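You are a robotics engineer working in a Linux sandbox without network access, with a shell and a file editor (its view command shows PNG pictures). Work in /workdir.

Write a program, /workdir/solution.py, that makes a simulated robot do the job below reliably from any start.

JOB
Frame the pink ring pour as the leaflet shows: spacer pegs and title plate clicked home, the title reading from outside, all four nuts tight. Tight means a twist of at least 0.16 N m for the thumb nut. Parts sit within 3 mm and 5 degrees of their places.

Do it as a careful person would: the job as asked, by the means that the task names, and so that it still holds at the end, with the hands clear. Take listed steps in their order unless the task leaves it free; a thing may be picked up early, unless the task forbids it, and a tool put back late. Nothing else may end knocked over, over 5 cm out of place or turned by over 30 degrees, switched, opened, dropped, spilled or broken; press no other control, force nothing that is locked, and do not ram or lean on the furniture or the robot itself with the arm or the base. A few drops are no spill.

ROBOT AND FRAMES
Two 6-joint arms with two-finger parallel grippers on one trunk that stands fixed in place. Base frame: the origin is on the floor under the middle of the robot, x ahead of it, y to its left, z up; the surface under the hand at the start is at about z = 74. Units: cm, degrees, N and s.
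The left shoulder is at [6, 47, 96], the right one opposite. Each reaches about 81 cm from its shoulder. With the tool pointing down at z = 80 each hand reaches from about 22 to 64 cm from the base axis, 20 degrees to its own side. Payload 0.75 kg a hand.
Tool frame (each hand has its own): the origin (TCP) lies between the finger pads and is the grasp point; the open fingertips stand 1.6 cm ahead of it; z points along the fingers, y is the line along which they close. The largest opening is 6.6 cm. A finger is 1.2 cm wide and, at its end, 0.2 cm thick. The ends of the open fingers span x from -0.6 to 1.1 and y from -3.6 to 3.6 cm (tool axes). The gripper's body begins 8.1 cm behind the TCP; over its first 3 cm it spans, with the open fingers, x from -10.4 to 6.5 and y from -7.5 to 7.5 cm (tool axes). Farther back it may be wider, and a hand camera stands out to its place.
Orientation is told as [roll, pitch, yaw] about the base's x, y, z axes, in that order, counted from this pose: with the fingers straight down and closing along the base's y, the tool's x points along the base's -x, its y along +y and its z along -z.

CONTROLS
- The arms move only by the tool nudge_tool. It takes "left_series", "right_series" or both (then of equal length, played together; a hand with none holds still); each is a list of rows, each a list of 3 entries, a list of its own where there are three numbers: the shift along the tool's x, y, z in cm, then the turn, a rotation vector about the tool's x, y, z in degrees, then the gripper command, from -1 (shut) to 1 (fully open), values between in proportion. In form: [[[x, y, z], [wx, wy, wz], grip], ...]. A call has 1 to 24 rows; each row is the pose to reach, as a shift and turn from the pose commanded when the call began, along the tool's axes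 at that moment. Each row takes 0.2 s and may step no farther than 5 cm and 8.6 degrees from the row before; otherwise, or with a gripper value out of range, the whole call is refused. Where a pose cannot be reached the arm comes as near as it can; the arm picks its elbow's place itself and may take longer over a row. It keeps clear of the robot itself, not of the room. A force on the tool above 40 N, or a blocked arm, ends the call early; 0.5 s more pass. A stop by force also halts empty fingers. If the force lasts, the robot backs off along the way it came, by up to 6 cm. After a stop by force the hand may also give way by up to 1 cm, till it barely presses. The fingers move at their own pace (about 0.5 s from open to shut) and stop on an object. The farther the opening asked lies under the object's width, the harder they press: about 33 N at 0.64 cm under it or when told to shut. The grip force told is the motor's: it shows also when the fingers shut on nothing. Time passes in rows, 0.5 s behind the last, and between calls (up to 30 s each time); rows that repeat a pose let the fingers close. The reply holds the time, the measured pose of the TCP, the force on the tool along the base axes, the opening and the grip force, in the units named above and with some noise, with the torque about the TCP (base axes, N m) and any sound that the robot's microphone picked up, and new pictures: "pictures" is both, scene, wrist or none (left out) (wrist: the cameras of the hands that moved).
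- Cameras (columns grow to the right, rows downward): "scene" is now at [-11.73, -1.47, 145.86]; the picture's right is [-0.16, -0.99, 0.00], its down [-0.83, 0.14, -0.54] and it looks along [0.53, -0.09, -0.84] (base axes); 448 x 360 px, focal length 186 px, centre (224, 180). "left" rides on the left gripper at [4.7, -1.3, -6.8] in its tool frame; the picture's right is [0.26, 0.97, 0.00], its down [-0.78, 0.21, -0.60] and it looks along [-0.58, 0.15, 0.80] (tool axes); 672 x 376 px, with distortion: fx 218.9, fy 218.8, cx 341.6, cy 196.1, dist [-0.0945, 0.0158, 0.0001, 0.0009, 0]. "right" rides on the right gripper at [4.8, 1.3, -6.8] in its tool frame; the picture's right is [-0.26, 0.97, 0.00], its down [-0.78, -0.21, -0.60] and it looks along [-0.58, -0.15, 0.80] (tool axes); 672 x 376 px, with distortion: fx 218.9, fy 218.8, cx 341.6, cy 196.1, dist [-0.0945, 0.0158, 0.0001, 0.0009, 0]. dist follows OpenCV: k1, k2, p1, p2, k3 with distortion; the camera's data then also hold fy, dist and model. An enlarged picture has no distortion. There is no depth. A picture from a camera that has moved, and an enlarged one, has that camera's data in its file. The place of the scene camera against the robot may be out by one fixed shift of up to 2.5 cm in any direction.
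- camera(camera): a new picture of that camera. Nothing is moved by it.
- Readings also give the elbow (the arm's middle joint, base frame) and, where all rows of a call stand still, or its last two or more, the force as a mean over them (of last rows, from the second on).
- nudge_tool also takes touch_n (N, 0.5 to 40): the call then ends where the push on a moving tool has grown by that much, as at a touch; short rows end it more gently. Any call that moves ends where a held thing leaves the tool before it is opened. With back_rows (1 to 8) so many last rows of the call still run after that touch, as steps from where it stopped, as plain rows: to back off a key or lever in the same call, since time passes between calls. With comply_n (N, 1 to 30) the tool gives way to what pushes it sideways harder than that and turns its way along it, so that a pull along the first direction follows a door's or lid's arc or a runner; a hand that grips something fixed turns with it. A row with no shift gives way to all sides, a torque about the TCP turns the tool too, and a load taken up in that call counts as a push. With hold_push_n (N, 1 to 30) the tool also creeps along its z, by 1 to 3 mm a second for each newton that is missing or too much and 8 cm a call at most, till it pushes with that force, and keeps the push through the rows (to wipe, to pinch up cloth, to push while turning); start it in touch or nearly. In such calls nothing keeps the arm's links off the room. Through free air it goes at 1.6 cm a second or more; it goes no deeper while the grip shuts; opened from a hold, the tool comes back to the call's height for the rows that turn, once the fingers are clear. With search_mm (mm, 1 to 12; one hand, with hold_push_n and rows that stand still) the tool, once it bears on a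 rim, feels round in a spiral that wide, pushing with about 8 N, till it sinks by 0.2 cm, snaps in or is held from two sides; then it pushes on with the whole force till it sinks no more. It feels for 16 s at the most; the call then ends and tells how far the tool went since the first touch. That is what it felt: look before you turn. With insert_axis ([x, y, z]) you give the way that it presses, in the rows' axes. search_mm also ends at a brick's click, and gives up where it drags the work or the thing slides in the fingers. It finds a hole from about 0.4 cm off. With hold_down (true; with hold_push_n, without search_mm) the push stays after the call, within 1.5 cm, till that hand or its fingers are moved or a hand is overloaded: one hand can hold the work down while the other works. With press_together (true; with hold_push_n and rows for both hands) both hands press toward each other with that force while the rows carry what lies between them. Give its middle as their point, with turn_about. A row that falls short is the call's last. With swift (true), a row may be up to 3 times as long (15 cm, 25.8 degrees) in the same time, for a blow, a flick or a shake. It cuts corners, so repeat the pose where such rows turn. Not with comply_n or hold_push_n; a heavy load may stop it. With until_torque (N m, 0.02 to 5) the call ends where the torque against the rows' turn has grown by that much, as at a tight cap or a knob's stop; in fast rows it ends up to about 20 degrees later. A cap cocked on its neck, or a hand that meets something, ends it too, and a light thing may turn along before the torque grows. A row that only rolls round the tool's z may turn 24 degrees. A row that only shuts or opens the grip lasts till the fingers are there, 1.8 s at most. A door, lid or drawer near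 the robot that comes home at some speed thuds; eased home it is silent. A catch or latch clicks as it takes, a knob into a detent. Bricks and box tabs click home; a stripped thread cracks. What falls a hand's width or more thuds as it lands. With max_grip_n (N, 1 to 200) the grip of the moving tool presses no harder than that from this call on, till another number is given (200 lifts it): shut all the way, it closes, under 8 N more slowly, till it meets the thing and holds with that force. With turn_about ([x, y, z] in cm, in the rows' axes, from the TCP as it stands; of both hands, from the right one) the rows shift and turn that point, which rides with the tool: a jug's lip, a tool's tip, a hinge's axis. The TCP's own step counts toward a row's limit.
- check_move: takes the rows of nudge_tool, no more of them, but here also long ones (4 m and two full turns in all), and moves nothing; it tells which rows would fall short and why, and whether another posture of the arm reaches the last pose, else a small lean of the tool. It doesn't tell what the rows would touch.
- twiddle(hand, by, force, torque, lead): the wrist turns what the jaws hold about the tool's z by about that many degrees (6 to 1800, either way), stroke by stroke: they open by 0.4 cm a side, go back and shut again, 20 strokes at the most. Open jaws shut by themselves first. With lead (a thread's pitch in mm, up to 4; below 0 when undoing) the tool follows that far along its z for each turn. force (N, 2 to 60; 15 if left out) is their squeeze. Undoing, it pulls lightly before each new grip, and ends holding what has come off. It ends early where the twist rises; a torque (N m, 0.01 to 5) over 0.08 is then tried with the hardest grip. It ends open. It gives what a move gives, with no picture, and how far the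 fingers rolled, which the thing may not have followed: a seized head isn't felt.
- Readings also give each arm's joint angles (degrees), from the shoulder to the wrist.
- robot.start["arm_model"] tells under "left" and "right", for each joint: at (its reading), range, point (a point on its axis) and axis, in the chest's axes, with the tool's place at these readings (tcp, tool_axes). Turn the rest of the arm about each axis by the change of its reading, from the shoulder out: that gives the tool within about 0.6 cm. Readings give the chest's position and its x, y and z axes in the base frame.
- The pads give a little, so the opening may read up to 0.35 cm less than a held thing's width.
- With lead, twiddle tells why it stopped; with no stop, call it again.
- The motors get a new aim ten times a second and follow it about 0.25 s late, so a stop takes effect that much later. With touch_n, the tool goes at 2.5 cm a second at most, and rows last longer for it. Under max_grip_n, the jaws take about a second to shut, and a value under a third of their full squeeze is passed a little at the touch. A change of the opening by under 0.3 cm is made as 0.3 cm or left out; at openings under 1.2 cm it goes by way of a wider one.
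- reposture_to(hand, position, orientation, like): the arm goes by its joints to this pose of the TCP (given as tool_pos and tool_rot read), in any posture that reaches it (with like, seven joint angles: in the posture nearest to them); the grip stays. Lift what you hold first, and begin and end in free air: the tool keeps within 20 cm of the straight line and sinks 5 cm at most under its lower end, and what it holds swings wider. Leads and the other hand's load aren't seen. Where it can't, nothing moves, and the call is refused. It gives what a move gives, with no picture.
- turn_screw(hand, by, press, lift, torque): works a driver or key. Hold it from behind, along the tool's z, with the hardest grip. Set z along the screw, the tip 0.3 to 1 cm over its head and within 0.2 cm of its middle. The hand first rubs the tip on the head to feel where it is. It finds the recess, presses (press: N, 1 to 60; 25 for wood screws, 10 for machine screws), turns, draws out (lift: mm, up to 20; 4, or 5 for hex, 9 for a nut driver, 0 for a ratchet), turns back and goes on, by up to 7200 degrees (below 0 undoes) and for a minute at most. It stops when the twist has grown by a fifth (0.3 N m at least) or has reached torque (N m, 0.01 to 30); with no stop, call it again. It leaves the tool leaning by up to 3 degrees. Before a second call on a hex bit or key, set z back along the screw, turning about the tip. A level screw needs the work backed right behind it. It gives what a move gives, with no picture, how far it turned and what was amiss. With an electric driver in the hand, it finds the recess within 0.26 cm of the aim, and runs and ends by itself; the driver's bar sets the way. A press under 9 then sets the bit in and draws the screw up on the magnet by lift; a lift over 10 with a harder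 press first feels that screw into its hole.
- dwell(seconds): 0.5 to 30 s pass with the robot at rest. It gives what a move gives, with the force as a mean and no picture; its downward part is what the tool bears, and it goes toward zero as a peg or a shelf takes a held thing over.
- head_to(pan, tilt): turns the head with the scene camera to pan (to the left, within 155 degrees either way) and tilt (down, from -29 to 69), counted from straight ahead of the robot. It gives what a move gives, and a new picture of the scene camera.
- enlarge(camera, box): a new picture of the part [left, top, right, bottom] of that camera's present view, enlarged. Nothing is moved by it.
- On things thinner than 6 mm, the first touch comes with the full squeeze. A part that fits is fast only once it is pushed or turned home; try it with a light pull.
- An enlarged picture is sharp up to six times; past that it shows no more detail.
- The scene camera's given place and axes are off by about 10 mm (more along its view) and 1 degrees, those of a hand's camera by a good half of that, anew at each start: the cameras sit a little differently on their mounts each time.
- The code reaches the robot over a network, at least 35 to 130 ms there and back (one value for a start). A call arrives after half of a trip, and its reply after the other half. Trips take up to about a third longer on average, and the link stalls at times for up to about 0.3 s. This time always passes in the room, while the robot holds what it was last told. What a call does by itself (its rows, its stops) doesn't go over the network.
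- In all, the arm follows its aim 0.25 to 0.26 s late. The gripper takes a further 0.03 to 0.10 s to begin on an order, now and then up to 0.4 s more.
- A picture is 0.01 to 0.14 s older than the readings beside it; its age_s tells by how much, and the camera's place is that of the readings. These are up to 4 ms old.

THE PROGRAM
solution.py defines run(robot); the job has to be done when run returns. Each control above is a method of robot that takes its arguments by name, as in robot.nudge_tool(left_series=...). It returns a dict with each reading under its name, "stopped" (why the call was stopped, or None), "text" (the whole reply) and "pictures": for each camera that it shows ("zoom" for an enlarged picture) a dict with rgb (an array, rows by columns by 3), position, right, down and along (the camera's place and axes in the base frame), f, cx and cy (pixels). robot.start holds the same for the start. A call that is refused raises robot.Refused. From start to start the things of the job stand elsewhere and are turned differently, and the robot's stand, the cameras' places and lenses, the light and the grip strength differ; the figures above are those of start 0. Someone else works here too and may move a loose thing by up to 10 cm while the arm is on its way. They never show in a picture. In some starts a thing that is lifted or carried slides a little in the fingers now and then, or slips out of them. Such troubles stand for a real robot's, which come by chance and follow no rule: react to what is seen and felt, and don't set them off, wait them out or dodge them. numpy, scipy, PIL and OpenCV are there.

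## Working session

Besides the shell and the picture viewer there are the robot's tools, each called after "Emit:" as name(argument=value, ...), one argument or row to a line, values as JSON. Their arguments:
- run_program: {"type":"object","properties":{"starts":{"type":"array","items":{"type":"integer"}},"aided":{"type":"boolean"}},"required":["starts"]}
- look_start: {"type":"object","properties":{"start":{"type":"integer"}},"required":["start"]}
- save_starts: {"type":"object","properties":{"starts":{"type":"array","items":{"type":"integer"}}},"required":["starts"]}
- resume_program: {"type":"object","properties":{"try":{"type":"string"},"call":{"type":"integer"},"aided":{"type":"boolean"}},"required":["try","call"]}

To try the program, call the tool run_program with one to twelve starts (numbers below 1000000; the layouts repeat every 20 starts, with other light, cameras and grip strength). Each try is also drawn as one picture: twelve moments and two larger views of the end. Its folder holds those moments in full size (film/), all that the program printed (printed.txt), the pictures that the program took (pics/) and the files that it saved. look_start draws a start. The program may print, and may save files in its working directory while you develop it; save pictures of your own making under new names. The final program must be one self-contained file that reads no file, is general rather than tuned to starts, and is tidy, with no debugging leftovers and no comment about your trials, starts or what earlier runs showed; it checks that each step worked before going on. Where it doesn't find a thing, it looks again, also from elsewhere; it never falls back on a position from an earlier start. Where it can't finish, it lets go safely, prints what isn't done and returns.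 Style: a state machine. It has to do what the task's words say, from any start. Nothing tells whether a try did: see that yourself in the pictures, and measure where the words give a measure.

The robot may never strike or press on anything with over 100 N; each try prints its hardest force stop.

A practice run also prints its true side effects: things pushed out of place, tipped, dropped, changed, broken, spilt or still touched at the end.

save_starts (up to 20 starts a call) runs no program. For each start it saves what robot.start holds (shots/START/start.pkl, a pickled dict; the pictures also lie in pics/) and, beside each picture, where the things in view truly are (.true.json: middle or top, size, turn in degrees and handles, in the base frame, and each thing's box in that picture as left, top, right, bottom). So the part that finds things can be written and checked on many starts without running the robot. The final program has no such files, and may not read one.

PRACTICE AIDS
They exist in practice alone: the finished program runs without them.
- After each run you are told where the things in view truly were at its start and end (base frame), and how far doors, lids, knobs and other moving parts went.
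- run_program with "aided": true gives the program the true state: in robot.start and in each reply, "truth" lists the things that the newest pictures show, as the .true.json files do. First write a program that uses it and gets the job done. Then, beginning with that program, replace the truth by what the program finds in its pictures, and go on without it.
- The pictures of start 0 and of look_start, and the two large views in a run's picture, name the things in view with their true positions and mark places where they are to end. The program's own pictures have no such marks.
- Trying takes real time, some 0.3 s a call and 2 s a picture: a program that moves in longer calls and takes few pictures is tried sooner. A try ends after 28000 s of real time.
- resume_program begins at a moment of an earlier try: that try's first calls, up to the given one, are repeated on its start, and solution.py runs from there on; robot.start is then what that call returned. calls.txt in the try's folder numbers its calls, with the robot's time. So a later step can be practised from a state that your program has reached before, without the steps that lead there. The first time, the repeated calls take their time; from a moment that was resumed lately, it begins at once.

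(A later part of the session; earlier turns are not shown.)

```bash
cd /workdir; cat src/d_shapes.py src/e_survey.py src/f_finding.py
```

```text
# ---------------------------------------------------------------------------- the kit
# Origins: the frame back's top face, a peg's disc top, a nut's top, the plate's face, a rail's and the picture's foot.

BACK_HEIGHT, STUD_TOP, STUD_AT, GROMMET_AT, RAIL_HEIGHT = 1.1, 3.8, 9.8, 4.25, 2.8
ON_ITS_SIDE = 64  # the tilt beyond which a part has fallen over
CORNERS = np.array([(-1, -1), (-1, 1), (1, 1), (1, -1)])
SLAB = [Box((-11, -11, -0.88), (11, 11, 0), DARK, 0.4)]
STUDS = ([Cone(corner * STUD_AT, (0, 3.5), 0.285, BLUISH, 8, (False, False)) for corner in CORNERS]
         + [Cone(corner * STUD_AT, STUD_TOP, 0.2, None, 8) for corner in CORNERS])
GROMMETS = ([Cone(corner * GROMMET_AT, 0, 0.76, LIGHT, 16) for corner in CORNERS]
            + [Cone(corner * GROMMET_AT, 0, 0.37, DARK, 12) for corner in CORNERS])
BACK = SLAB + STUDS + GROMMETS
PEG = [Cone((0, 0), (-0.8, 0), 1.3, LIGHT, 40), Cone((0, 0), (0, 0.4), 0.7, None, 12, (True, False), 0),
       Cone((0, 0), (0.4, 1.1), (0.7, 0.2), None, 14, (False, True), 0.2),
       Cone((0, 0), (-1.33, -0.8), 0.3, None, 10, (False, True), 0.15),
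       Cone((0, 0), (-1.5, -1.33), (0.2, 0.3), None, 10, (True, False), 0)]
NUT = [Cone((0, 0), (-1.2, -0.1), 0.99, WARM, 32, (True, False), 0.15), Cone((0, 0), 0, 0.935, None, 32),
       Cone((0, 0), 0, 0.333, DARK, 16)]
PLATE = [Box((-0.79, -2.9, -0.49), (0.79, 2.9, 0), WARM, 0.2)] + [
    Cone((0, side * 1.8), (-1.05, -0.49), 0.19, None, 6) for side in (-1, 1)]
TITLE = np.array([[mark == "#" for mark in row] for row in (
    "########...##..###...##...#######.......#######....######...###....##..########.......###....######.",
    "##.....##..##..####..##..##.....#.......##....##.###....###.###....##..##....##......#.##........##.",
    "########...##..#..##.##..##...####......########.##......##.###....##..########........##.......##..",
    "##...###...##..#...####..##.....##......##.......###....###.###....##..##..###.........##......##...",
    "##.....##..##..#....###...########......##.........#######...#######...##....##......######...##....",
)], np.float32)
PAINTING = [Box((-7.6, -7.6, 0), (7.6, 7.6, 1.8), None, 0.4)]


def rail_shape(low, high):
    """A rail whose half laps lie between these heights."""
    laps = [Box((start, -1.2, low), (end, 1.2, high), WARM, 0.25) for start, end in ((-11, -8.56), (8.56, 11))]
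    holes = [Cone((side * STUD_AT, 0), high, 0.44, DARK, 12) for side in (-1, 1)]
    return [Box((-8.56, -1.2, 0), (8.56, 1.2, RAIL_HEIGHT), WARM, 0.4)] + laps + holes


LOWER_RAIL, UPPER_RAIL = rail_shape(0, 1.37), rail_shape(1.43, RAIL_HEIGHT)
PLATE_HOLES = [Cone((side * 1.8, 0), RAIL_HEIGHT, 0.3, DARK, 12) for side in (-1, 1)]


# The work board, about the middle of the frame's place on it: its top, the racks for the small parts, the bars
# that carry the picture, the table, and the room that the leaflet behind it takes up.
BOARD = [Box((-18.5, -38, -0.6), (15, 38, 0), None, 1.0, False)]
RACKS = [Box((-11.5, 14.3, 0), (-8.9, 32.7, 0.9), WARM), Box((-16.2, -2.6, 0), (-14.8, 2.6, 0.7), WARM)]
BARS = [Box((-4.2, y - 0.6, 0), (10, y + 0.6, 2.4), WARM) for y in (20.5, 26.5)]
TABLE = [Box((-20, -90, -5), (60, 90, -0.6))]
LEAFLET = [Box((17 + 0.7 * z, -45, z), (60, 45, z + 3)) for z in range(0, 24, 3)]


class Kind:
    """A sort of part: its looks, how it may lie, and how the fingers may hold it.

    `half` is half its length and width, `rest` the height of its origin when it stands on level ground, `turns`
    are the turns that leave it unchanged, and `tilts` the ways it may lean. Each hold is a cost, the width between
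    the fingers and a tool pose in the part's axes; the fingers open `spare` wider than that. `mounting` are the
    holds by which it can be put on the frame. `lying` and `held` are the freedoms of its fits.

    Where a fit is poorer than `doubtful`, the poses in `fallen` are tried too. A fallen part is taken by a hold in
    `rolling`. `righting` lists sets of poses to let it go in: in the first it settles upright, the others lead there.
    """

    def __init__(self, name, shape, half, rest, turns, tilts, holds, spare, lying, held, mounting=None):
        self.name, self.shape, self.rest, self.spare = name, shape, rest, spare
        self.holds, self.mounting, self.lying, self.held = holds, mounting or holds, lying, held
        self.size, self.small = 2 * max(half) + 2.2, max(half) < 4
        xs, ys = (np.linspace(-h, h, 3 + int(h)) for h in half)
        self.footprint = np.array([(x, y, 0.3 - rest) for x in xs for y in ys])
        self.turns = [flat(0, 0, 0, angle) for angle in turns]
        self.tilts = [np.eye(4)] + list(tilts)
        self.doubtful, self.fallen, self.rolling, self.righting = 0, [], [], []


def tipped(angle, step=30):
    return [pose(lean(azimuth, angle)) for azimuth in range(0, 360, step)]


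def round_kind(name, shape, radius, rest, depth, tilt, toppling, fallen, mounting=None):
    holds = [((angle / 16) ** 2, 2 * radius, holding((0, 0, abs(angle) / 200 - depth), 0, angle))
             for angle in range(-32, 33, 8)]
    kind = Kind(name, shape, (radius, radius), rest, range(0, 360, 15), tipped(tilt), holds, 1.1,
                (1, 1, 1, 15, 15, 0.1), (0.3, 0.3, 0.3, 5, 5, 0.1), mounting)
    kind.doubtful = 0.8
    kind.fallen = [shift(z=radius - rest) @ T @ shift(*-shape[0].middle) for angle in fallen for T in tipped(angle)]
    kind.rolling = [(0, 2 * radius, holding(shape[0].middle, 0, side * angle) @ shift(z=0.3))
                    for side in (-1, 1) for angle in range(45, 136, 10)]
    kind.righting = [[shift(z=0.45) @ T for T in tipped(toppling, 60)], [shift(z=0.3) @ T for T in kind.fallen[-12::3]]]
    return kind


def rail_kind(name, shape):
    holds = [(abs(tilt) / 10 + (abs(x) / 4.5) ** 2, 2.4, holding((x, 0, 1.75), 0, tilt))
             for x in (-6, -4.5, -2.5, 0, 2.5, 4.5, 6) for tilt in (-25, -12, 0, 12, 25)]
    kind = Kind(name, shape, (11, 1.2), 0, (0, 180), [], holds, 0.8,
                (1, 1, 0.03, 0.2, 0.2, 5), (0.3, 0.1, 0.15, 0.4, 1, 1))
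    kind.doubtful = 0.88
    kind.fallen = [pose(rot_y(pitch), z * UP) for z, pitch in ((BACK_HEIGHT, 0), (1.5, -8), (1.5, 8))]
    return kind


def plate_kind():
    def hold(spin, tilt):
        """The fingertips stay above the plate's underside, so that they can push it home."""
        return holding((0, 0, 0.5 * np.sin(np.radians(abs(tilt))) - 0.47), spin, tilt)

    def rolled(angle, z=0.0):
        return [pose(rot_y(side * angle), z * UP) for side in (-1, 1)]

    holds = [((tilt / 16) ** 2, 1.58, hold(spin, tilt)) for spin in (-90, 90) for tilt in range(-32, 33, 8)]
    holds += [(1.5 + (tilt / 20) ** 2, 5.8, hold(spin, tilt)) for spin in (0, 180) for tilt in range(-48, 49, 8)]
    kind = Kind("title plate", PLATE, (0.8, 2.9), 1.1, (0,), rolled(30) + rolled(55), holds, 0.8,
                (1, 1, 1, 15, 15, 10), (0.3, 0.3, 0.3, 5, 5, 3))
    kind.doubtful, kind.fallen = 0.55, rolled(180, -1.1)[:1] + rolled(90, -0.3)
    kind.rolling = [(0, 5.8, holding((0, 0, -0.5), spin, side * angle))
                    for spin in (0, 180) for side in (-1, 1) for angle in range(55, 176, 10)]
    kind.righting = [rolled(43), rolled(96, -0.15), rolled(180, -0.95)[:1]]
    return kind


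NUT_GRIP = pose(TOOL_DOWN, (0, 0, 0.75))
PEGS = round_kind("spacer peg", PEG, 1.3, 1.5, 0.62, 33, 55, (90, 135))
NUTS = round_kind("thumb nut", NUT, 1.0, 1.2, 0.85, 25, 35, (90,), [(0, 2.0, NUT_GRIP)])
PLATES = plate_kind()
DRILLED_RAILS, LOWER_RAILS = rail_kind("drilled rail", LOWER_RAIL), rail_kind("lower rail", LOWER_RAIL)
UPPER_RAILS = rail_kind("upper rail", UPPER_RAIL)
PAINTINGS = Kind("picture", PAINTING, (7.6, 7.6), 0, (0,), [], [], WIDEST, (1, 1, 0.3, 2, 2, 3), (1, 1, 0.5, 4, 2, 3))


class Thing:
    """A loose part. `remembered` marks one that a hand has seen, and that the head may not see."""

    def __init__(self, kind, T, remembered=False):
        self.kind, self.pose, self.remembered = kind, T, remembered

    def solid(self):
        return self.kind.shape, self.pose

    def has_fallen(self):
        return bool(self.kind.rolling) and tilt_of(self.pose) > ON_ITS_SIDE


class Seat:
    """A place on the frame back for a part of some kind."""

    def __init__(self, kind, x, y, z, yaw=0):
        self.kind, self.pose = kind, flat(x, y, z, yaw)

    def outward(self, way):
        return way * unit(self.pose[:3, 3] * [1, 1, 0])


PEG_SEATS = [Seat(PEGS, *corner * GROMMET_AT, 0.8) for corner in CORNERS[::-1]]
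PAINTING_SEAT = Seat(PAINTINGS, 0, 0, 0.8)
LOWER_SEATS = [Seat(DRILLED_RAILS, -STUD_AT, 0, 0, 90), Seat(LOWER_RAILS, STUD_AT, 0, 0, 90)]
UPPER_SEATS = [Seat(UPPER_RAILS, 0, side * STUD_AT, 0) for side in (-1, 1)]
NUT_SEATS = [Seat(NUTS, *corner * STUD_AT, RAIL_HEIGHT + 1.2) for corner in CORNERS]
PLATE_SEAT = Seat(PLATES, -STUD_AT, 0, RAIL_HEIGHT + 0.5)
STEPS = [PEG_SEATS, [PAINTING_SEAT], LOWER_SEATS, UPPER_SEATS, NUT_SEATS, [PLATE_SEAT]]  # in the leaflet's order
SEATS = [seat for step in STEPS for seat in step]


# ---------------------------------------------------------------------------- finding the way around

TABLE_GUESS = 74.0
HEAD_AIMS = ((0, 50), (0, 42), (12, 50), (-12, 50))


class Overview:
    """The head camera. Its true pose is taken from its view of the frame back."""

    def __init__(self, robot):
        self.robot, self.correction, self.wide = robot, np.eye(4), None

    def look(self, T, low, high):
        """An enlarged picture of a level patch, given by its corners in the axes of T."""
        self.wide.camera = self.correction @ self.wide.told
        pixels = self.wide.pixels(apply(T, [(x, y, 0) for x in (low[0], high[0]) for y in (low[1], high[1])]))
        box = np.clip([pixels.min(0), pixels.max(0) + 1], 0, self.wide.rgb.shape[1::-1]).astype(int).ravel()
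        picture = Picture(self.robot.enlarge(camera="scene", box=box.tolist())["pictures"]["zoom"])
        picture.camera = self.correction @ picture.told
        return picture

    def find_back(self):
        """Look for a dark square on lighter ground. Gives the frame back's pose as this camera has it."""
        self.wide = Picture(self.robot.camera(camera="scene")["pictures"]["scene"])
        z = TABLE_GUESS + 1.7
        grid = np.stack(np.meshgrid(np.arange(20.0, 80), np.arange(-45.0, 46), [z], indexing="ij"), -1)[:, :, 0]
        light = np.log(self.wide.colours(grid).mean(-1) + 5)
        contrast = (cv2.blur(light, (29, 29)) - cv2.blur(light, (21, 21)))[12:-12, 12:-12]
        middle = grid[12:-12, 12:-12][np.unravel_index(contrast.argmax(), contrast.shape)]
        picture = self.look(flat(*middle), (-18, -18), (20, 18))
        fit = best_back(picture, flat(*middle), 30, (0, -5, 5, -12, 12))
        if fit.quality < 0.7:
            raise Setback("the frame back is not to be seen")
        return fit.pose


def best_back(picture, guess, reach, yaws):
    """Fit the bare frame back, freely in space, from a few first guesses.

    Its near side and its shadow make edges close together, so the best fit is also tried from a little way off.
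    """
    freedom, fits = (3, 3, 3, 5, 5, 5), []
    for yaw in yaws:
        start = slide_to_edges(picture, BACK, guess @ flat(0, 0, 0, yaw), reach, keep_level=False)
        fits.append(Fit([picture], BACK, start, freedom, (12, 8, 5, 3, 2, 2)))
        if fits[-1].quality > 0.88:
            break
    for x, y in ((0.3, 0), (0.55, 0), (-0.3, 0), (0, 0.3), (0, -0.3)):
        if best_fit(fits).quality < 0.92:
            fits.append(Fit([picture], BACK, best_fit(fits).pose @ shift(x, y), freedom, (4, 3, 2, 2)))
    return best_fit(fits)


class Calibration:
    """Finds the joints' zero errors, the hand cameras' seats and the frame back's pose from pictures of it."""

    VIEWS = 9
    SPREAD = np.array([3.0] * 6 + [0.5] * 3 + [0.6] * 3)
    NOISE = np.diag(np.array([0.06] * 3 + [0.15] * 3) ** 2)

    def __init__(self, arms, back):
        self.arms, self.views = arms, []
        self.first = np.r_[back[:2, 3], TABLE_GUESS + 1.7, yaw_of(back)]
        self.errors, self.back = np.zeros(28), flat(*self.first)

    def viewpoints(self, arm):
        """Reachable poses from which the hand sees the frame back, as unlike each other as they can be."""
        rng, centre, poses = np.random.default_rng(0), self.back[:3, 3], []
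        outward = heading(centre - arm.shoulder)
        while len(poses) < 150:
            R = (lean(outward + rng.uniform(-50, 50), rng.choice([0, 0, 15, 30]))
                 @ rot_z(outward / 2 + rng.uniform(-80, 80)) @ TOOL_DOWN)
            sight = R @ [-0.4, 0, 0.92]
            T = pose(R, centre + [*rng.uniform(-6, 6, 2), 0] + sight / sight[2] * rng.uniform(11, 19))
            if arm.slack(T) > 8:
                poses.append(T)
        joints = np.array([arm.backward(T) for T in poses]) / [8, 15, 25, 20, 20, 50]
        chosen = [int(np.argmax([T[2, 3] - tilt_of(T @ pose(TOOL_DOWN)) for T in poses]))]
        while len(chosen) < self.VIEWS:
            chosen.append(int(np.linalg.norm(joints[:, None] - joints[chosen], axis=2).min(1).argmax()))
        return [poses[i] for i in chosen[:1] + sorted(chosen[1:], key=lambda i: joints[i, 5])]

    def learn(self, arm):
        """Tells how many pictures could be used."""
        used = 0
        for goal in self.viewpoints(arm):
            arm.travel(goal, 0, rest=3)
            picture = arm.look()
            fit = best_back(picture, self.back, 64 if used == 0 else 30, (0, -4, 4, -8, 8))
            if fit.quality > 0.65 and fit.count > 80:
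                weight = np.linalg.inv(np.linalg.cholesky(fit.spread + self.NOISE))
                self.views.append((arm, picture.joints, inverse(picture.camera) @ fit.pose, weight))
                self.solve()
                arm.goal, used = arm.tool(), used + 1
        return used

    def _take(self, errors):
        for arm, own in zip(self.arms, errors[:24].reshape(2, 12)):
            arm.offsets, arm.mount = own[:6].copy(), MOUNTS[arm.name] @ twist(own[6:])
        self.errors, self.back = errors, flat(*(self.first + errors[24:]))

    def _misses(self, errors):
        self._take(errors)
        misses = [weight @ twist_of(inverse(self.back) @ arm.forward(joints + arm.offsets) @ arm.mount @ seen)
                  for arm, joints, seen, weight in self.views]
        return np.concatenate(misses + [errors / np.r_[self.SPREAD, self.SPREAD, 2, 2, 1, 2]])

    def solve(self):
        self._take(least_squares(self._misses, self.errors, loss="soft_l1", f_scale=2.5, max_nfev=12).x)


# ---------------------------------------------------------------------------- finding the parts

SURE = 0.68  # the least quality of a fit that is believed


class Map:
    """Some pictures redrawn as a map of the work board, true for things at one height above it.

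    `red`, `blue` and `light` are logarithmic, and counted from the board's own colour.
    """

    STEP = 0.2

    def __init__(self, pictures, board, height, others):
        xs, ys = np.arange(-20.6, 17, self.STEP), np.arange(-52, 52, self.STEP)
        local = np.stack(np.meshgrid(xs, ys, [height], indexing="ij"), -1)[:, :, 0]
        self.points, self.yaw, self.before_leaflet = apply(board, local), yaw_of(board), local[..., 0] < 15
        colour, nearest = np.ones(local.shape, np.float32), np.full(local.shape[:2], np.inf)
        for picture in pictures:
            off_centre = abs(picture.pixels(self.points) / picture.rgb.shape[1::-1] - 0.5).max(-1)
            better = picture.shows(self.points) & (off_centre < nearest)
            better[better] = picture.unblocked(self.points[better], others, 0.3)
            colour[better], nearest[better] = picture.colours(self.points)[better], off_centre[better]
        self.seen, logs = nearest < np.inf, np.log(colour + 3)
        layers = np.stack([logs[..., 0] - logs[..., 1], logs[..., 2] - logs[..., 1], logs[..., 1]], -1)
        ground = layers[self.seen & (abs(local[..., 0] + 2) < 15) & (abs(local[..., 1]) < 37)]
        if len(ground) > 100:
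            ground = ground[ground[:, 2] > np.percentile(ground[:, 2], 90) - 0.8]
            blueness = ground[:, 1] - ground[:, 0]
            layers -= np.median(ground[blueness >= np.percentile(blueness, 65)], 0)
        self.red, self.blue, self.light = np.moveaxis(layers, -1, 0)

    def like(self, red, blue, spread):
        return np.exp(-((self.red - red) ** 2 + (self.blue - blue) ** 2) / spread ** 2) * self.seen

    def brass(self):
        return np.clip(-self.blue - 1.5 * self.red, 0, 0.4) / 0.4 * (self.red > 0.12) * (self.light > -1) * self.seen

    def patches(self, field, length, width, least, rim=0.0, clear=0.8):
        """The poses of patches of this size that a field fills, best first. What lies round them counts against."""
        span = np.arange(-length / 2 - 2, length / 2 + 2.1, self.STEP)
        xs, ys = np.meshgrid(span - span.mean(), span - span.mean(), indexing="ij")
        angles, scores = [0] if length == width else np.arange(-90, 90, 60 / length), []

        def off_axis(x, y, angle):
            along, across = np.tensordot(rot_z(-angle)[:2, :2], [x, y], 1)
            return np.hypot(np.maximum(abs(along) - (length - width) / 2, 0), across) - width / 2

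        for angle in angles:
            off = off_axis(xs, ys, angle)
            inner, outer = off <= 0, abs(off - clear - 0.4) < 0.4
            kernel = inner / inner.sum() - rim * outer / outer.sum()
            scores.append(cv2.filter2D(field.astype(np.float32), -1, kernel, borderType=cv2.BORDER_CONSTANT))
        best, score, found = np.argmax(scores, 0), np.max(scores, 0), []
        while score.max() > least and len(found) < 8:
            place = np.unravel_index(score.argmax(), score.shape)
            point, yaw = self.points[place], angles[best[place]] + self.yaw
            found.append(flat(*point, yaw))
            x, y, _ = np.moveaxis(self.points - point, -1, 0)
            score[off_axis(x, y, yaw) < 0.7 * width] = 0
        return found

    def small_things(self, back, with_nuts=True):
        """Pegs, nuts and the plate, each where it would be if it stood upright on the board."""
        brass = self.brass()
        nuts = self.patches((brass > 0.75) * 1.0, 1.8, 1.8, 0.42, 1.5) if with_nuts else []
        for T in nuts:
            brass[np.linalg.norm(self.points - T[:3, 3], axis=-1) < 1.7] = 0
        plates = [T @ flat(0, 0, 0, 90) for T in self.patches(np.minimum(brass / 0.45, 1), 5.4, 1.2, 0.25, 0.7)[:1]]
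        white = self.like(0.1, -0.1, 0.075) * (self.light > -0.4)
        white[abs(apply(inverse(back), self.points)[..., :2]).max(-1) < 7] *= 0.72  # the grommets are white too
        pegs = self.patches(white * self.before_leaflet, 2.2, 2.2, 0.4, 1.0)
        found = (PEGS, pegs), (NUTS, nuts), (PLATES, plates)
        return [Thing(kind, shift(z=kind.rest - 1) @ T) for kind, poses in found for T in poses]


def find_painting(pictures, board, others):
    chart = Map(pictures, board, 4.2, others)
    pink = (chart.red + 0.6 * chart.blue > 0.27) * chart.seen
    fits = []
    for T in chart.patches(pink, 15, 15, 0.3)[:1]:
        picture = facing(pictures, T)
        for yaw in (0, -8, 8, -18, 18, -30, 30):
            guess = slide_to_edges(picture, PAINTING, T @ flat(0, 0, -1.8, yaw), 24, others)
            fits.append(Fit([picture], PAINTING, guess, (2, 2, 0.1, 0.5, 0.5, 8), others=others))
    best = best_fit(fits)
    return [Thing(PAINTINGS, best.pose)] if best and best.quality > 0.45 else []


def find_rails(pictures, board, others):
    chart, rails = Map(pictures, board, RAIL_HEIGHT, others), []
    for T in chart.patches(chart.like(0.32, -0.48, 0.11), 19, 2.2, 0.45, 0.2, 1.4):
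        picture, fits = facing(pictures, T), []
        for shape in (LOWER_RAIL, UPPER_RAIL):
            for along in (-1.5, 1.5):
                guess = slide_to_edges(picture, shape, T @ shift(along, 0, -RAIL_HEIGHT), 12, others)
                fits.append((Fit([picture], shape, guess, (2, 2, 0.15, 4, 0.5, 4), (6, 4, 3, 2), others), shape))
        fit, shape = max(fits, key=lambda pair: pair[0].quality)
        is_rack = np.mean(RACKS[0].gap(apply(inverse(board) @ fit.pose, LOWER_RAILS.footprint)) < 0.5) > 0.4
        is_new = all(abs(apply(inverse(rail.pose), fit.pose[:3, 3])[1]) > 2 for rail in rails)
        if fit.quality > 0.66 and is_new and not is_rack:
            lower = DRILLED_RAILS if is_drilled(picture, fit.pose) else LOWER_RAILS
            rails.append(Thing(UPPER_RAILS if shape is UPPER_RAIL else lower, fit.pose))
    return rails


def is_drilled(picture, T):
    """Whether a rail has the plate's two dark holes in its top."""
    patch = np.stack(np.meshgrid(np.linspace(-0.7, 0.7, 15), np.linspace(-0.7, 0.7, 15), [RAIL_HEIGHT]), -1)[:, :, 0]
    lights = [picture.colours(apply(T, patch + [x, 0, 0])).mean(-1) for x in (-1.8, 1.8)]
    return all(light.min() < 0.72 * np.median(light) for light in lights)


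def facing(pictures, T):
    """The picture that has a place nearest its middle."""
    return min(pictures, key=lambda picture: abs(picture.pixels(T[:3, 3]) / picture.rgb.shape[1::-1] - 0.5).max())


def legibility(picture, T):
    """How much the plate's face looks like its title, read the right way round."""
    face = np.stack(np.meshgrid(np.arange(0.45, -0.5, -0.05), np.arange(2.7, -2.75, -0.05), [0], indexing="ij"), -1)
    ink = -picture.colours(apply(T, face[:, :, 0])).mean(-1)
    return cv2.matchTemplate(ink, np.repeat(TITLE, 2, 0), cv2.TM_CCOEFF_NORMED).max()


def examine(thing, view, others, freedom=None):
    """Fit a thing to a hand's view of it: a wide picture and, for a small thing, an enlarged one."""
    kind, freedom = thing.kind, thing.kind.lying if freedom is None else freedom
    upright, rng = levelled(thing.pose, thing.pose[2, 3]), np.random.default_rng(0)

    def slid(guess, picture):
        scale = picture.focal[0] / np.linalg.norm(guess[:3, 3] - picture.camera[:3, 3])
        return slide_to_edges(picture, kind.shape, guess, int(1.5 * scale), others, keep_level=not kind.small)

    def refined(guess, face_up):
        fit = Fit(view[-1:] if kind.small else view, kind.shape, guess, freedom, (12, 8, 5, 3, 3), others)
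        if kind is PLATES and face_up:
            fit.pose = max(fit.pose, fit.pose @ flat(0, 0, 0, 180), key=lambda T: legibility(view[-1], T))
            fit.quality *= np.clip(legibility(view[-1], fit.pose) / 0.65, 0, 1) ** 2
        fit.quality *= min(fit.count / 45, 1)
        return fit

    def shaken(guess):
        return guess @ twist(rng.normal(size=6) * np.minimum(freedom, [0.3] * 3 + [15] * 3) * 0.7)

    def ranked(fits):
        return sorted(fits, key=lambda fit: -fit.quality)

    def best_of(guesses, face_up):
        rough = ranked(Fit(view[:1], kind.shape, slid(T, view[0]), freedom, (6, 4, 3, 2, 2), others) for T in guesses)
        fits = ranked(refined(T, face_up) for T in guesses[:1] + [fit.pose for fit in rough[:3]])
        for k, guess in enumerate(guesses + [shaken(guesses[k % len(guesses)]) for k in range(14)]):
            if fits[0].quality < 0.88:
                fits = ranked(fits + [refined(T, face_up) for T in (slid(guess, view[-1]), shaken(fits[k % 2].pose))])
        return fits[0]

    best = best_of([thing.pose] + [upright @ T for T in kind.tilts], True)
    if best.quality < kind.doubtful:
        freedom = np.maximum(freedom, (0, 0, 0.5, 1, 3, 0))
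        other = best_of([thing.pose] if thing.has_fallen() else [upright @ T for T in kind.fallen], False)
        return other if other.quality > max(best.quality + 0.05, 0.78) else best
    return best
```

```bash
cd /workdir; cat src/g_bench.py src/h_hands.py
```

```text
# ---------------------------------------------------------------------------- what lies where

PIVOT, SWEEP = (1.4, 1.3), 15.6  # where on the board the frame can be turned, and the radius that this takes


class Bench:
    """What is known of the work board: the frame, which of its seats are filled, and the loose things."""

    def __init__(self, overview, back, seen_back):
        self.overview = overview
        self.home = self.back = self.seen_back = back
        self.filled, self.loose = [], []
        overview.correction = back @ inverse(seen_back)
        self.board = back @ shift(z=-BACK_HEIGHT)
        self._find_board()

    def _fit_board(self, pictures, freedom, least):
        """The board's pose, if it is found, from at least so many guesses round where it was."""
        fits = []
        for x, y in sorted(np.ndindex(9, 9), key=lambda step: np.hypot(step[0] - 4, step[1] - 4)):
            guess = self.board @ shift(2.5 * (x - 4), 2.5 * (y - 4))
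            fits.append(Fit(pictures, BOARD + RACKS, guess, freedom, (16, 12, 8, 5, 3, 2), [(SLAB, self.back)]))
            best = best_fit(fits)
            if best.quality > 0.6 and len(fits) >= least:
                return best.pose
        return None

    def _find_board(self):
        """Fit the board. Being wide, it also tells the head camera's slant better than the frame back does."""
        pictures = self._tiles()
        board = self._fit_board(pictures, (3, 3, 1, 2, 2, 3), 1)
        if board is not None:
            guess = slide_to_edges(pictures[1], BACK, board @ levelled(inverse(board) @ self.back, BACK_HEIGHT), 12)
            change = self.back @ inverse(Fit(pictures, BACK, guess, (2, 2, 0.01, 0.01, 0.01, 3)).pose)
            self.board = levelled(change @ board, self.board[2, 3])
            self.overview.correction = change @ self.overview.correction

    def _tiles(self):
        return [self.overview.look(self.board @ shift(z=1), (-21, y - 17), (17, y + 17)) for y in (-31, 0, 31)]

    def frame(self):
        """The shape of the frame as far as it is built."""
        covered = PAINTING_SEAT in self.filled
        seats = [seat for seat in self.filled if not (covered and seat.kind is PEGS)]
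        parts = [solid.placed(seat.pose) for seat in seats for solid in seat.kind.shape]
        return SLAB + STUDS + ([] if covered else GROMMETS) + parts

    def open_seats(self, seats):
        return [seat for seat in seats if seat not in self.filled]

    def ground(self):
        return [(BOARD + TABLE, self.board), (SLAB, self.back)]

    def obstacles(self, but=None):
        return ([(RACKS + BARS + LEAFLET, self.board), (self.frame()[len(SLAB):], self.back)]
                + [thing.solid() for thing in self.loose if thing is not but])

    def screens(self, but=None):
        """What may hide a thing from a camera."""
        return [(RACKS, self.board), (self.frame(), self.back)] + [
            thing.solid() for thing in self.loose if thing is not but and not thing.kind.small]

    def station(self, yaw):
        """The frame's pose on the spot where it can be turned."""
        return flat(*apply(self.board, (*PIVOT, BACK_HEIGHT)), yaw)

    def drawn_out(self, station, azimuth, farthest):
        """The frame's pose when it is drawn from a station in some direction, as far as there is room."""
        rim = np.array([(x, y, -0.7) for x in np.linspace(-11, 11, 23) for y in np.linspace(-11, 11, 23)
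                        if max(abs(x), abs(y)) > 10.9])
        poses = [shift(*rot_z(azimuth) @ [way, 0, 0]) @ station for way in range(farthest + 1)]
        others = [(RACKS + BARS, self.board)] + [thing.solid() for thing in self.loose
                                                 if self.sweep_gap(thing.kind, thing.pose) > 0.1]
        rims = np.array([apply(T, rim) for T in poses])
        blocked = (least_gap(rims, others) < 0.9) | (apply(inverse(self.board), rims)[..., 0].min(1) < BOARD[0].low[0])
        return poses[max(np.r_[blocked, True].argmax() - 1, 0)]

    def sweep_gap(self, kind, T):
        return np.hypot(*(apply(T, kind.footprint) - self.station(0)[:3, 3])[:, :2].T).min() - SWEEP

    def free_spots(self, thing):
        """Level places on the board for a thing, clear of the other things and of the turning frame."""
        kind = thing.kind
        yaws = (0,) if len(kind.turns) > 2 else range(0, 360 // len(kind.turns), 45)
        spots = [self.board @ flat(x, y, kind.rest, yaw)
                 for x in np.arange(-16.4, 9, 2.4) for y in np.arange(-35, 36, 1.5) for yaw in yaws]
        feet = np.array([apply(T, kind.footprint) for T in spots])
        local = apply(inverse(self.board), feet)[..., :2]
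        inside = (local > BOARD[0].low[:2] + 0.6) & (local < BOARD[0].high[:2] - 0.6)
        clear = least_gap(feet, self.obstacles(thing) + [(SLAB, self.back), (SLAB, self.home)]) > 1.3
        return [T for T, free in zip(spots, inside.all((1, 2)) & clear) if free and self.sweep_gap(kind, T) > 1]

    def watch(self, arm=None, others=()):
        """Find the frame with the head's camera: first where it was, then farther and farther off.

        Gives the picture, or None if the frame is not to be seen in it.
        """
        picture = self.overview.look(shift(*self.back[:3, 3]), (-16, -17), (20, 17))
        picture.blockers = [(hand_solids(arm.width) + [HOUSING], arm.tool())] if arm else []
        shape, freedom = self.frame(), (1.5, 1.5, 0.02, 0.1, 0.1, 3)
        best = Fit([picture], shape, self.back, freedom, others=others)
        tries = [(0.76, 24, yaw) for yaw in (0, -5, 5, -12, 12)] + [(0.6, 130, yaw) for yaw in range(-42, 43, 7)]
        for enough, reach, yaw in tries:
            if best.quality < enough:
                guess = slide_to_edges(picture, shape, self.back @ flat(0, 0, 0, yaw), reach, others)
                best = max(best, Fit([picture], shape, guess, freedom, others=others),
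                           key=lambda fit: fit.quality * (fit.count > 100))
        if best.quality < 0.55 or best.count <= 100:
            return None
        self.back = self.seen_back = levelled(best.pose, self.home[2, 3])
        return picture

    def locate(self, arm, wide, others=()):
        """Find where the frame is for a hand, in its picture. Gives the head's pictures of it, tied to that view."""
        picture, shape = self.watch(arm, others), self.frame()
        fits = [Fit([wide], shape, guess, (0.3, 0.3, 0.1, 0.3, 0.3, 0.6), others=others)
                for guess in (self.back, slide_to_edges(wide, shape, self.back, 14, others))]
        fits = [fit for fit in fits if fit.quality > 0.45 and near(fit.pose, self.back, 0.6 if picture else 2, 2.5)]
        self.seen_back = best_fit(fits).pose if fits else self.back
        if picture is None:
            return []
        picture.camera = self.seen_back @ inverse(self.back) @ picture.camera
        return [picture]

    def things(self, kind):
        return [thing for thing in self.loose if thing.kind is kind]

    def spot_things(self, pictures):
        """The loose things in some pictures, as far as seats are open for them."""
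        built, found = [(self.frame()[len(SLAB):], self.back)], []
        if self.open_seats([PAINTING_SEAT]):
            found += find_painting(pictures, self.board, built)
        if self.open_seats(LOWER_SEATS + UPPER_SEATS):
            found += find_rails(pictures, self.board, [(RACKS, self.board), (self.frame(), self.back)]
                                + [thing.solid() for thing in found])
        hiding = built + [thing.solid() for thing in found]
        for thing in Map(pictures, self.board, 1.0, hiding).small_things(self.back, self.open_seats(NUT_SEATS)):
            if self.is_over_frame(thing):
                picture = facing(pictures, thing.pose)
                thing.pose[:3, 3] = picture.on_level(picture.pixels(thing.pose[:3, 3]), thing.pose[2, 3] + BACK_HEIGHT)
            found.append(thing)
        return [thing for thing in found if any(seat.kind is thing.kind for seat in self.open_seats(SEATS))]

    def spot_on_frame(self, pictures):
        """The small things that lie on top of the frame, away from its studs."""
        found = Map(pictures, self.board, BACK_HEIGHT + RAIL_HEIGHT + 1, ()).small_things(self.back)
        return [thing for thing in found if self.is_over_frame(thing)
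                and all(distance(thing.pose, self.back @ seat.pose) > 1.2 for seat in NUT_SEATS)]

    def is_over_frame(self, thing):
        return abs(apply(inverse(self.back), thing.pose[:3, 3])[:2]).max() < 11

    def is_new(self, thing):
        return all(distance(thing.pose, other.pose) > 1.9 for other in self.things(thing.kind))

    def survey(self):
        """Find the frame and the board, and list the loose things, with the head's camera."""
        if self.watch() is None:
            raise Setback("the frame is not to be seen")
        pictures = self._tiles()
        board = self._fit_board(pictures, (3, 3, 0.02, 0.1, 0.1, 3), 9)
        if board is not None:
            self.board = levelled(board, self.board[2, 3])
        self.loose = [thing for thing in self.loose if thing.remembered]
        self.loose += list(filter(self.is_new, self.spot_things(pictures)))


# ---------------------------------------------------------------------------- taking and setting down

CARRY_HEIGHT = 85.5


class Way:
    """How an arm takes a thing and where it brings it: a tool pose, and the pose of the thing at the end."""

    def __init__(self, cost, arm, thing, width, pick, target):
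        self.cost, self.arm, self.thing, self.width, self.pick, self.target = cost, arm, thing, width, pick, target


def cheapest(ways):
    return min(filter(None, ways), key=lambda way: way.cost, default=None)


class Hands:
    """The skills that all parts need: choosing a grip, taking a part, and bringing it over its place.

    One hand works at a time. `arm` is that one, `thing` what it holds, and `held` that thing's pose in the tool.
    `failures` are tool poses at which something went wrong, so that the next try is made in another way.
    """

    def __init__(self, arms, bench):
        self.arms, self.bench, self.arm = arms, bench, arms[0]
        self.thing, self.held, self.failures = None, None, []

    # choosing

    def doubt(self, T):
        """A cost for the failures at or near a tool pose."""
        tip = T @ shift(*TIP)
        return sum(1 + 3 * (angle_between(T, F) < 35) for F in self.failures if distance(tip, F @ shift(*TIP)) < 2.5)

    @contextmanager
    def trying(self, T):
        """Count a setback in what follows as a failure at this tool pose."""
        self.failures.append(T)
        yield
        self.failures.pop()

    def costs(self, arm, tools, width, thing):
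        """The cost of each of some tool poses: awkward joints, and fingers close to other things."""
        costs, spare = np.array([arm.strain(T) for T in tools]), thing.kind.spare
        usable = np.flatnonzero(costs < np.inf)
        if len(usable):
            hand = np.r_[hand_points(width + spare), hand_points(width)[:12]]
            points = np.array([apply(tools[i], hand) for i in usable])
            gap = least_gap(points, self.bench.obstacles(thing), spare - 0.3)
            floor = least_gap(points, self.bench.ground(), 0.3)
            crowding = 12 * (spare - 0.3 - gap) ** 2 + 8 * (0.3 - floor)
            costs[usable] += np.where((gap < -0.15) | (floor < -0.05), np.inf, crowding)
            costs[usable] += [self.doubt(tools[i]) for i in usable]
        return costs

    def way(self, arm, thing, place, holds):
        """The best way for this arm to bring a thing to a place (None: only to take it), if there is one."""
        kind, best = thing.kind, None
        for own_cost, width, hold in sorted(holds, key=lambda hold: hold[0]):
            limit = best.cost if best else np.inf
            if own_cost > limit:
                break
            picks = [thing.pose @ spin @ hold for spin in kind.turns]
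            costs = self.costs(arm, picks, width, thing) + [angle_between(arm.goal, T) / 200 for T in picks]
            cost, pick, target = own_cost + costs.min(), picks[costs.argmin()], None
            if place is not None and cost < limit:
                costs = self.costs(arm, [shift(z=0.2) @ place @ spin @ hold for spin in kind.turns], width, thing)
                cost += costs.min()
                target = place @ kind.turns[costs.argmin()] @ hold @ inverse(pick) @ thing.pose
            if cost < limit:
                best = Way(cost, arm, thing, width, pick, target)
        return best

    def best_way(self, thing, place, holds):
        return cheapest(self.way(arm, thing, place, holds) for arm in self.arms)

    def best_spot(self, thing, place=None):
        """Where to put a thing down so that it is out of the way, and easily brought to a place from there."""
        kind, best = thing.kind, (np.inf, None)
        first = self.best_way(thing, None, kind.holds)
        if first is None:
            return best
        arms = [first.arm]
        if place is not None:
            arms.append(min(self.arms, key=lambda arm: arm.stretch(place @ holding(UP))))

        def bother(T):
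            reaches = [np.hypot(*(T[:3, 3] - arm.shoulder)[:2]) for arm in arms]
            return sum((reach / 50) ** 4 for reach in reaches) + distance(T, thing.pose) / 40

        for tried, spot in enumerate(sorted(self.bench.free_spots(thing), key=bother)[:40]):
            if tried >= 24 // len(kind.turns) + 2 and best[0] < 8:
                break
            there = self.best_way(thing, spot, kind.holds)
            onward = there and self.best_way(Thing(kind, spot), place, kind.mounting)
            if onward and max(there.cost, onward.cost) < best[0]:
                best = max(there.cost, onward.cost), spot
        return best

    def best_righting(self, thing):
        """The way to where a fallen thing rights itself or, failing that, to where it can be righted from."""
        kind, spots = thing.kind, sorted(self.bench.free_spots(thing), key=lambda T: distance(T, thing.pose))
        spots = spots[:len(spots) // 2 + 1:len(spots) * len(kind.righting[0]) // 64 + 1]

        def way(thing, spots, stage):
            return cheapest(self.best_way(thing, spot @ T, kind.rolling) for spot in spots for T in kind.righting[stage]
                            if stage == 0 or way(Thing(kind, spot @ T), [spot], stage - 1))

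        return next(filter(None, (way(thing, spots, stage) for stage in range(len(kind.righting)))), None)

    # looking

    def use(self, arm):
        """Get the other arm out of the way."""
        self.arm = arm
        for other in self.arms:
            if other is not arm:
                other.park()

    def go(self, goal, height=CARRY_HEIGHT):
        self.arm.travel(goal, height if distance(self.arm.goal, goal) > 4 else 0, rest=3)

    def look_from(self, point, away, arms=None):
        """Bring a hand's camera to see a point, with the tool `away` from it."""
        options = []
        for arm in arms or self.arms:
            outward = heading(point - arm.shoulder)
            for tilt in (0, 12, 24, 36):
                for spin in range(-90, 91, 30):
                    R = lean(outward, tilt) @ rot_z(outward + spin) @ TOOL_DOWN
                    T = pose(R, point - away * R[:, 2])
                    options.append((arm.strain(T) + tilt / 12 + self.doubt(T) + 2 * (arm is not self.arm), arm, T))
        cost, arm, T = min(options, key=lambda option: option[0])
        if cost == np.inf:
            raise Setback("no hand can look there")
        self.use(arm)
        self.go(T)
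        return arm.look()

    def view(self, wide, thing):
        if not thing.kind.small:
            return [wide]
        return [wide, self.arm.look_closer(wide, thing.pose[:3, 3], thing.kind.size + 1.5)]

    def inspect(self, thing):
        """Take a close look at a thing, and keep in mind how it lies."""
        wide = self.look_from(thing.pose[:3, 3], 8)
        fit = examine(thing, self.view(wide, thing), self.bench.screens(thing))
        thing.pose, thing.remembered = fit.pose if fit.quality >= SURE else thing.pose, fit.quality >= SURE

    def look_for(self, kinds, point):
        """Look round a point with a hand, and list the things of some kinds that were not known yet."""
        bench = self.bench
        for arm in self.arms:
            arm.set_opening(WIDEST)
        wide = self.look_from(point, 10)
        for thing in bench.spot_things([wide]) + bench.spot_on_frame([wide]):
            if thing.kind in kinds and bench.is_new(thing):
                fit = examine(thing, self.view(wide, thing), bench.screens())
                if fit.quality >= SURE and bench.is_new(Thing(thing.kind, fit.pose)):
                    bench.loose.append(Thing(thing.kind, fit.pose, True))

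    # taking

    def fetch(self, thing, place, holds):
        """Take a thing so that it can be brought to a place. Gives its pose there, or None if no hand can do that."""
        way = self.best_way(thing, place, holds)
        for looks in range(3):
            if way is None:
                break
            self.use(way.arm)
            self.arm.set_opening(min(way.width + thing.kind.spare + 1, WIDEST))
            with self.trying(way.pick):
                self.go(way.pick @ shift(z=-6))
                fit = examine(thing, self.view(self.arm.look(), thing), self.bench.screens(thing))
                if fit.quality < SURE:
                    thing.remembered = False
                    raise Setback(f"the {thing.kind.name} is not where it was seen")
            thing.pose = fit.pose
            before, way = way, self.best_way(thing, place, holds)
            thing.remembered = way is None
            if way and way.arm is before.arm and (looks == 2 or angle_between(before.pick, way.pick) < 20):
                self.arm.set_opening(way.width + thing.kind.spare)
                if angle_between(before.pick, way.pick) > 8:
                    self.go(way.pick @ shift(z=-4))
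                self.grasp(way.pick, way.width, thing.kind.name)
                self.lift(thing, inverse(self.arm.tool()) @ thing.pose, shift(z=2) @ way.pick)
                return way.target
        return None

    def reach_round(self, goal, name):
        self.arm.move(goal @ shift(z=-1.7), 1.2, rest=2)
        if self.arm.line_up(goal, axis=-goal[:3, 2], tolerance=0.12, spin_tolerance=2) > 0.45:
            self.arm.move(goal @ shift(z=-2), 0.8)
            raise Setback(f"the fingers do not get down round the {name}")

    def shut_on(self, width, name):
        self.arm.open_to(0)
        if abs(self.arm.width - width + 0.12) > 0.3:
            raise Setback(f"the fingers missed the {name}")

    def grasp(self, goal, width, name):
        with self.trying(goal):
            self.reach_round(goal, name)
            self.shut_on(width, name)

    def lift(self, thing, held, goal):
        self.thing, self.held, thing.remembered = thing, held, False
        self.bench.loose.remove(thing)
        self.arm.move(goal, 0.9)

    def check_hold(self, view):
        """See how the thing sits in the fingers. Tells whether it could be seen there."""
        thing, kind = self.thing, self.thing.kind

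        def likelihood(fit):
            return fit.quality - np.linalg.norm((fit.pose - thing.pose)[:3, 3]) / 4

        fit = max((Fit(view[-1:] if kind.small else view, kind.shape, thing.pose, kind.held, reaches)
                   for reaches in ((12, 8, 5, 3, 3), (6, 4, 3, 3))), key=likelihood)
        if fit.quality < 0.65:
            fit = max(fit, examine(thing, view, (), 3 * np.array(kind.held)), key=likelihood)
        if fit.quality >= 0.5:
            thing.pose, self.held = fit.pose, inverse(view[0].tool) @ fit.pose
        return fit.quality >= 0.5

    # bringing

    def carry(self, target, height):
        """Carry the thing to a height over its target. Gives the hand's view of it."""
        clear = CARRY_HEIGHT + (2.5 if self.thing.kind is PAINTINGS else 0)
        self.go(shift(z=height) @ target @ inverse(self.held), clear)
        self.thing.pose = self.arm.tool() @ self.held
        return self.view(self.arm.look(), self.thing)

    def hover(self, place, height):
        """Carry the thing to above a place on the frame and measure both afresh. Gives the target and the view."""
        bench = self.bench
        for _ in range(2):
            expected = bench.back
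            view = self.carry(expected @ place, height)
            overhead = bench.locate(self.arm, view[0], [self.thing.solid()])
            if near(expected, bench.back, 1.5, 5):
                break
        if not self.check_hold(view if self.thing.kind.small else view + overhead):
            raise Setback(f"the {self.thing.kind.name} is not to be seen in the fingers")
        return bench.seen_back @ place, view

    def height_over(self, target):
        """How far the fingertips are above where they will be when the thing is at its target."""
        return apply(self.arm.tool(), TIP)[2] - apply(target @ inverse(self.held), TIP)[2]

    def bring(self, target, height, step=0.5):
        """Move the held thing to a height over its target."""
        self.arm.move(shift(z=height) @ target @ inverse(self.held), step, rest=2)

    def line_up(self, target, height, point=(0, 0, 0), spin_tolerance=1.5):
        """Ease the held thing down to a height over its target, with one point of it right over its place."""
        self.bring(target, max(self.height_over(target) - 0.35, height + 0.3))
        self.arm.line_up(shift(z=height) @ target @ inverse(self.held), apply(self.held, point),
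                         spin_tolerance=spin_tolerance)

    def feel_down(self, target, until, rubbing):
        """Lower the held thing to a height over its target, and rub it about where it catches. Gives its height."""
        arm, height, stuck = self.arm, self.height_over(target), 0
        while height > until and stuck < 3:
            if rubbing or stuck:
                arm.rub(0.35 + 0.15 * stuck, 0.35)
            else:
                arm.move(shift(z=-0.5) @ arm.goal, 0.2, rest=1)
            before, height = height, self.height_over(target)
            stuck = stuck + 1 if height > before - 0.17 else 0
        return height

    def let_go(self):
        arm, spare = self.arm, self.thing.kind.spare
        self.thing = None
        if arm.brace.any():
            arm.push(np.zeros(3), rest=0)
        arm.open_to(arm.width + spare + 0.1)
        arm.withdraw()

    def set_down(self, target):
        thing = self.thing
        self.check_hold(self.carry(target, 1.4))
        self.line_up(target, 0.25, spin_tolerance=5)
        self.bring(target, -0.3, 0.25)
        self.let_go()
        thing.pose = target
        self.bench.loose.append(thing)

    def put_down(self):
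        """Set the held thing on the nearest free spot that its present hold allows."""
        thing, arm = self.thing, self.arm
        spots = self.bench.free_spots(thing)
        for spot in sorted(spots, key=lambda T: distance(T, arm.goal) + 9 * arm.stretch(T @ holding(UP))):
            targets = [spot @ spin for spin in thing.kind.turns]
            costs = self.costs(arm, [shift(z=0.2) @ T @ inverse(self.held) for T in targets], arm.width, thing)
            if costs.min() < 5:
                return self.set_down(targets[costs.argmin()])
        raise Setback(f"there is no room for the {thing.kind.name}")
```

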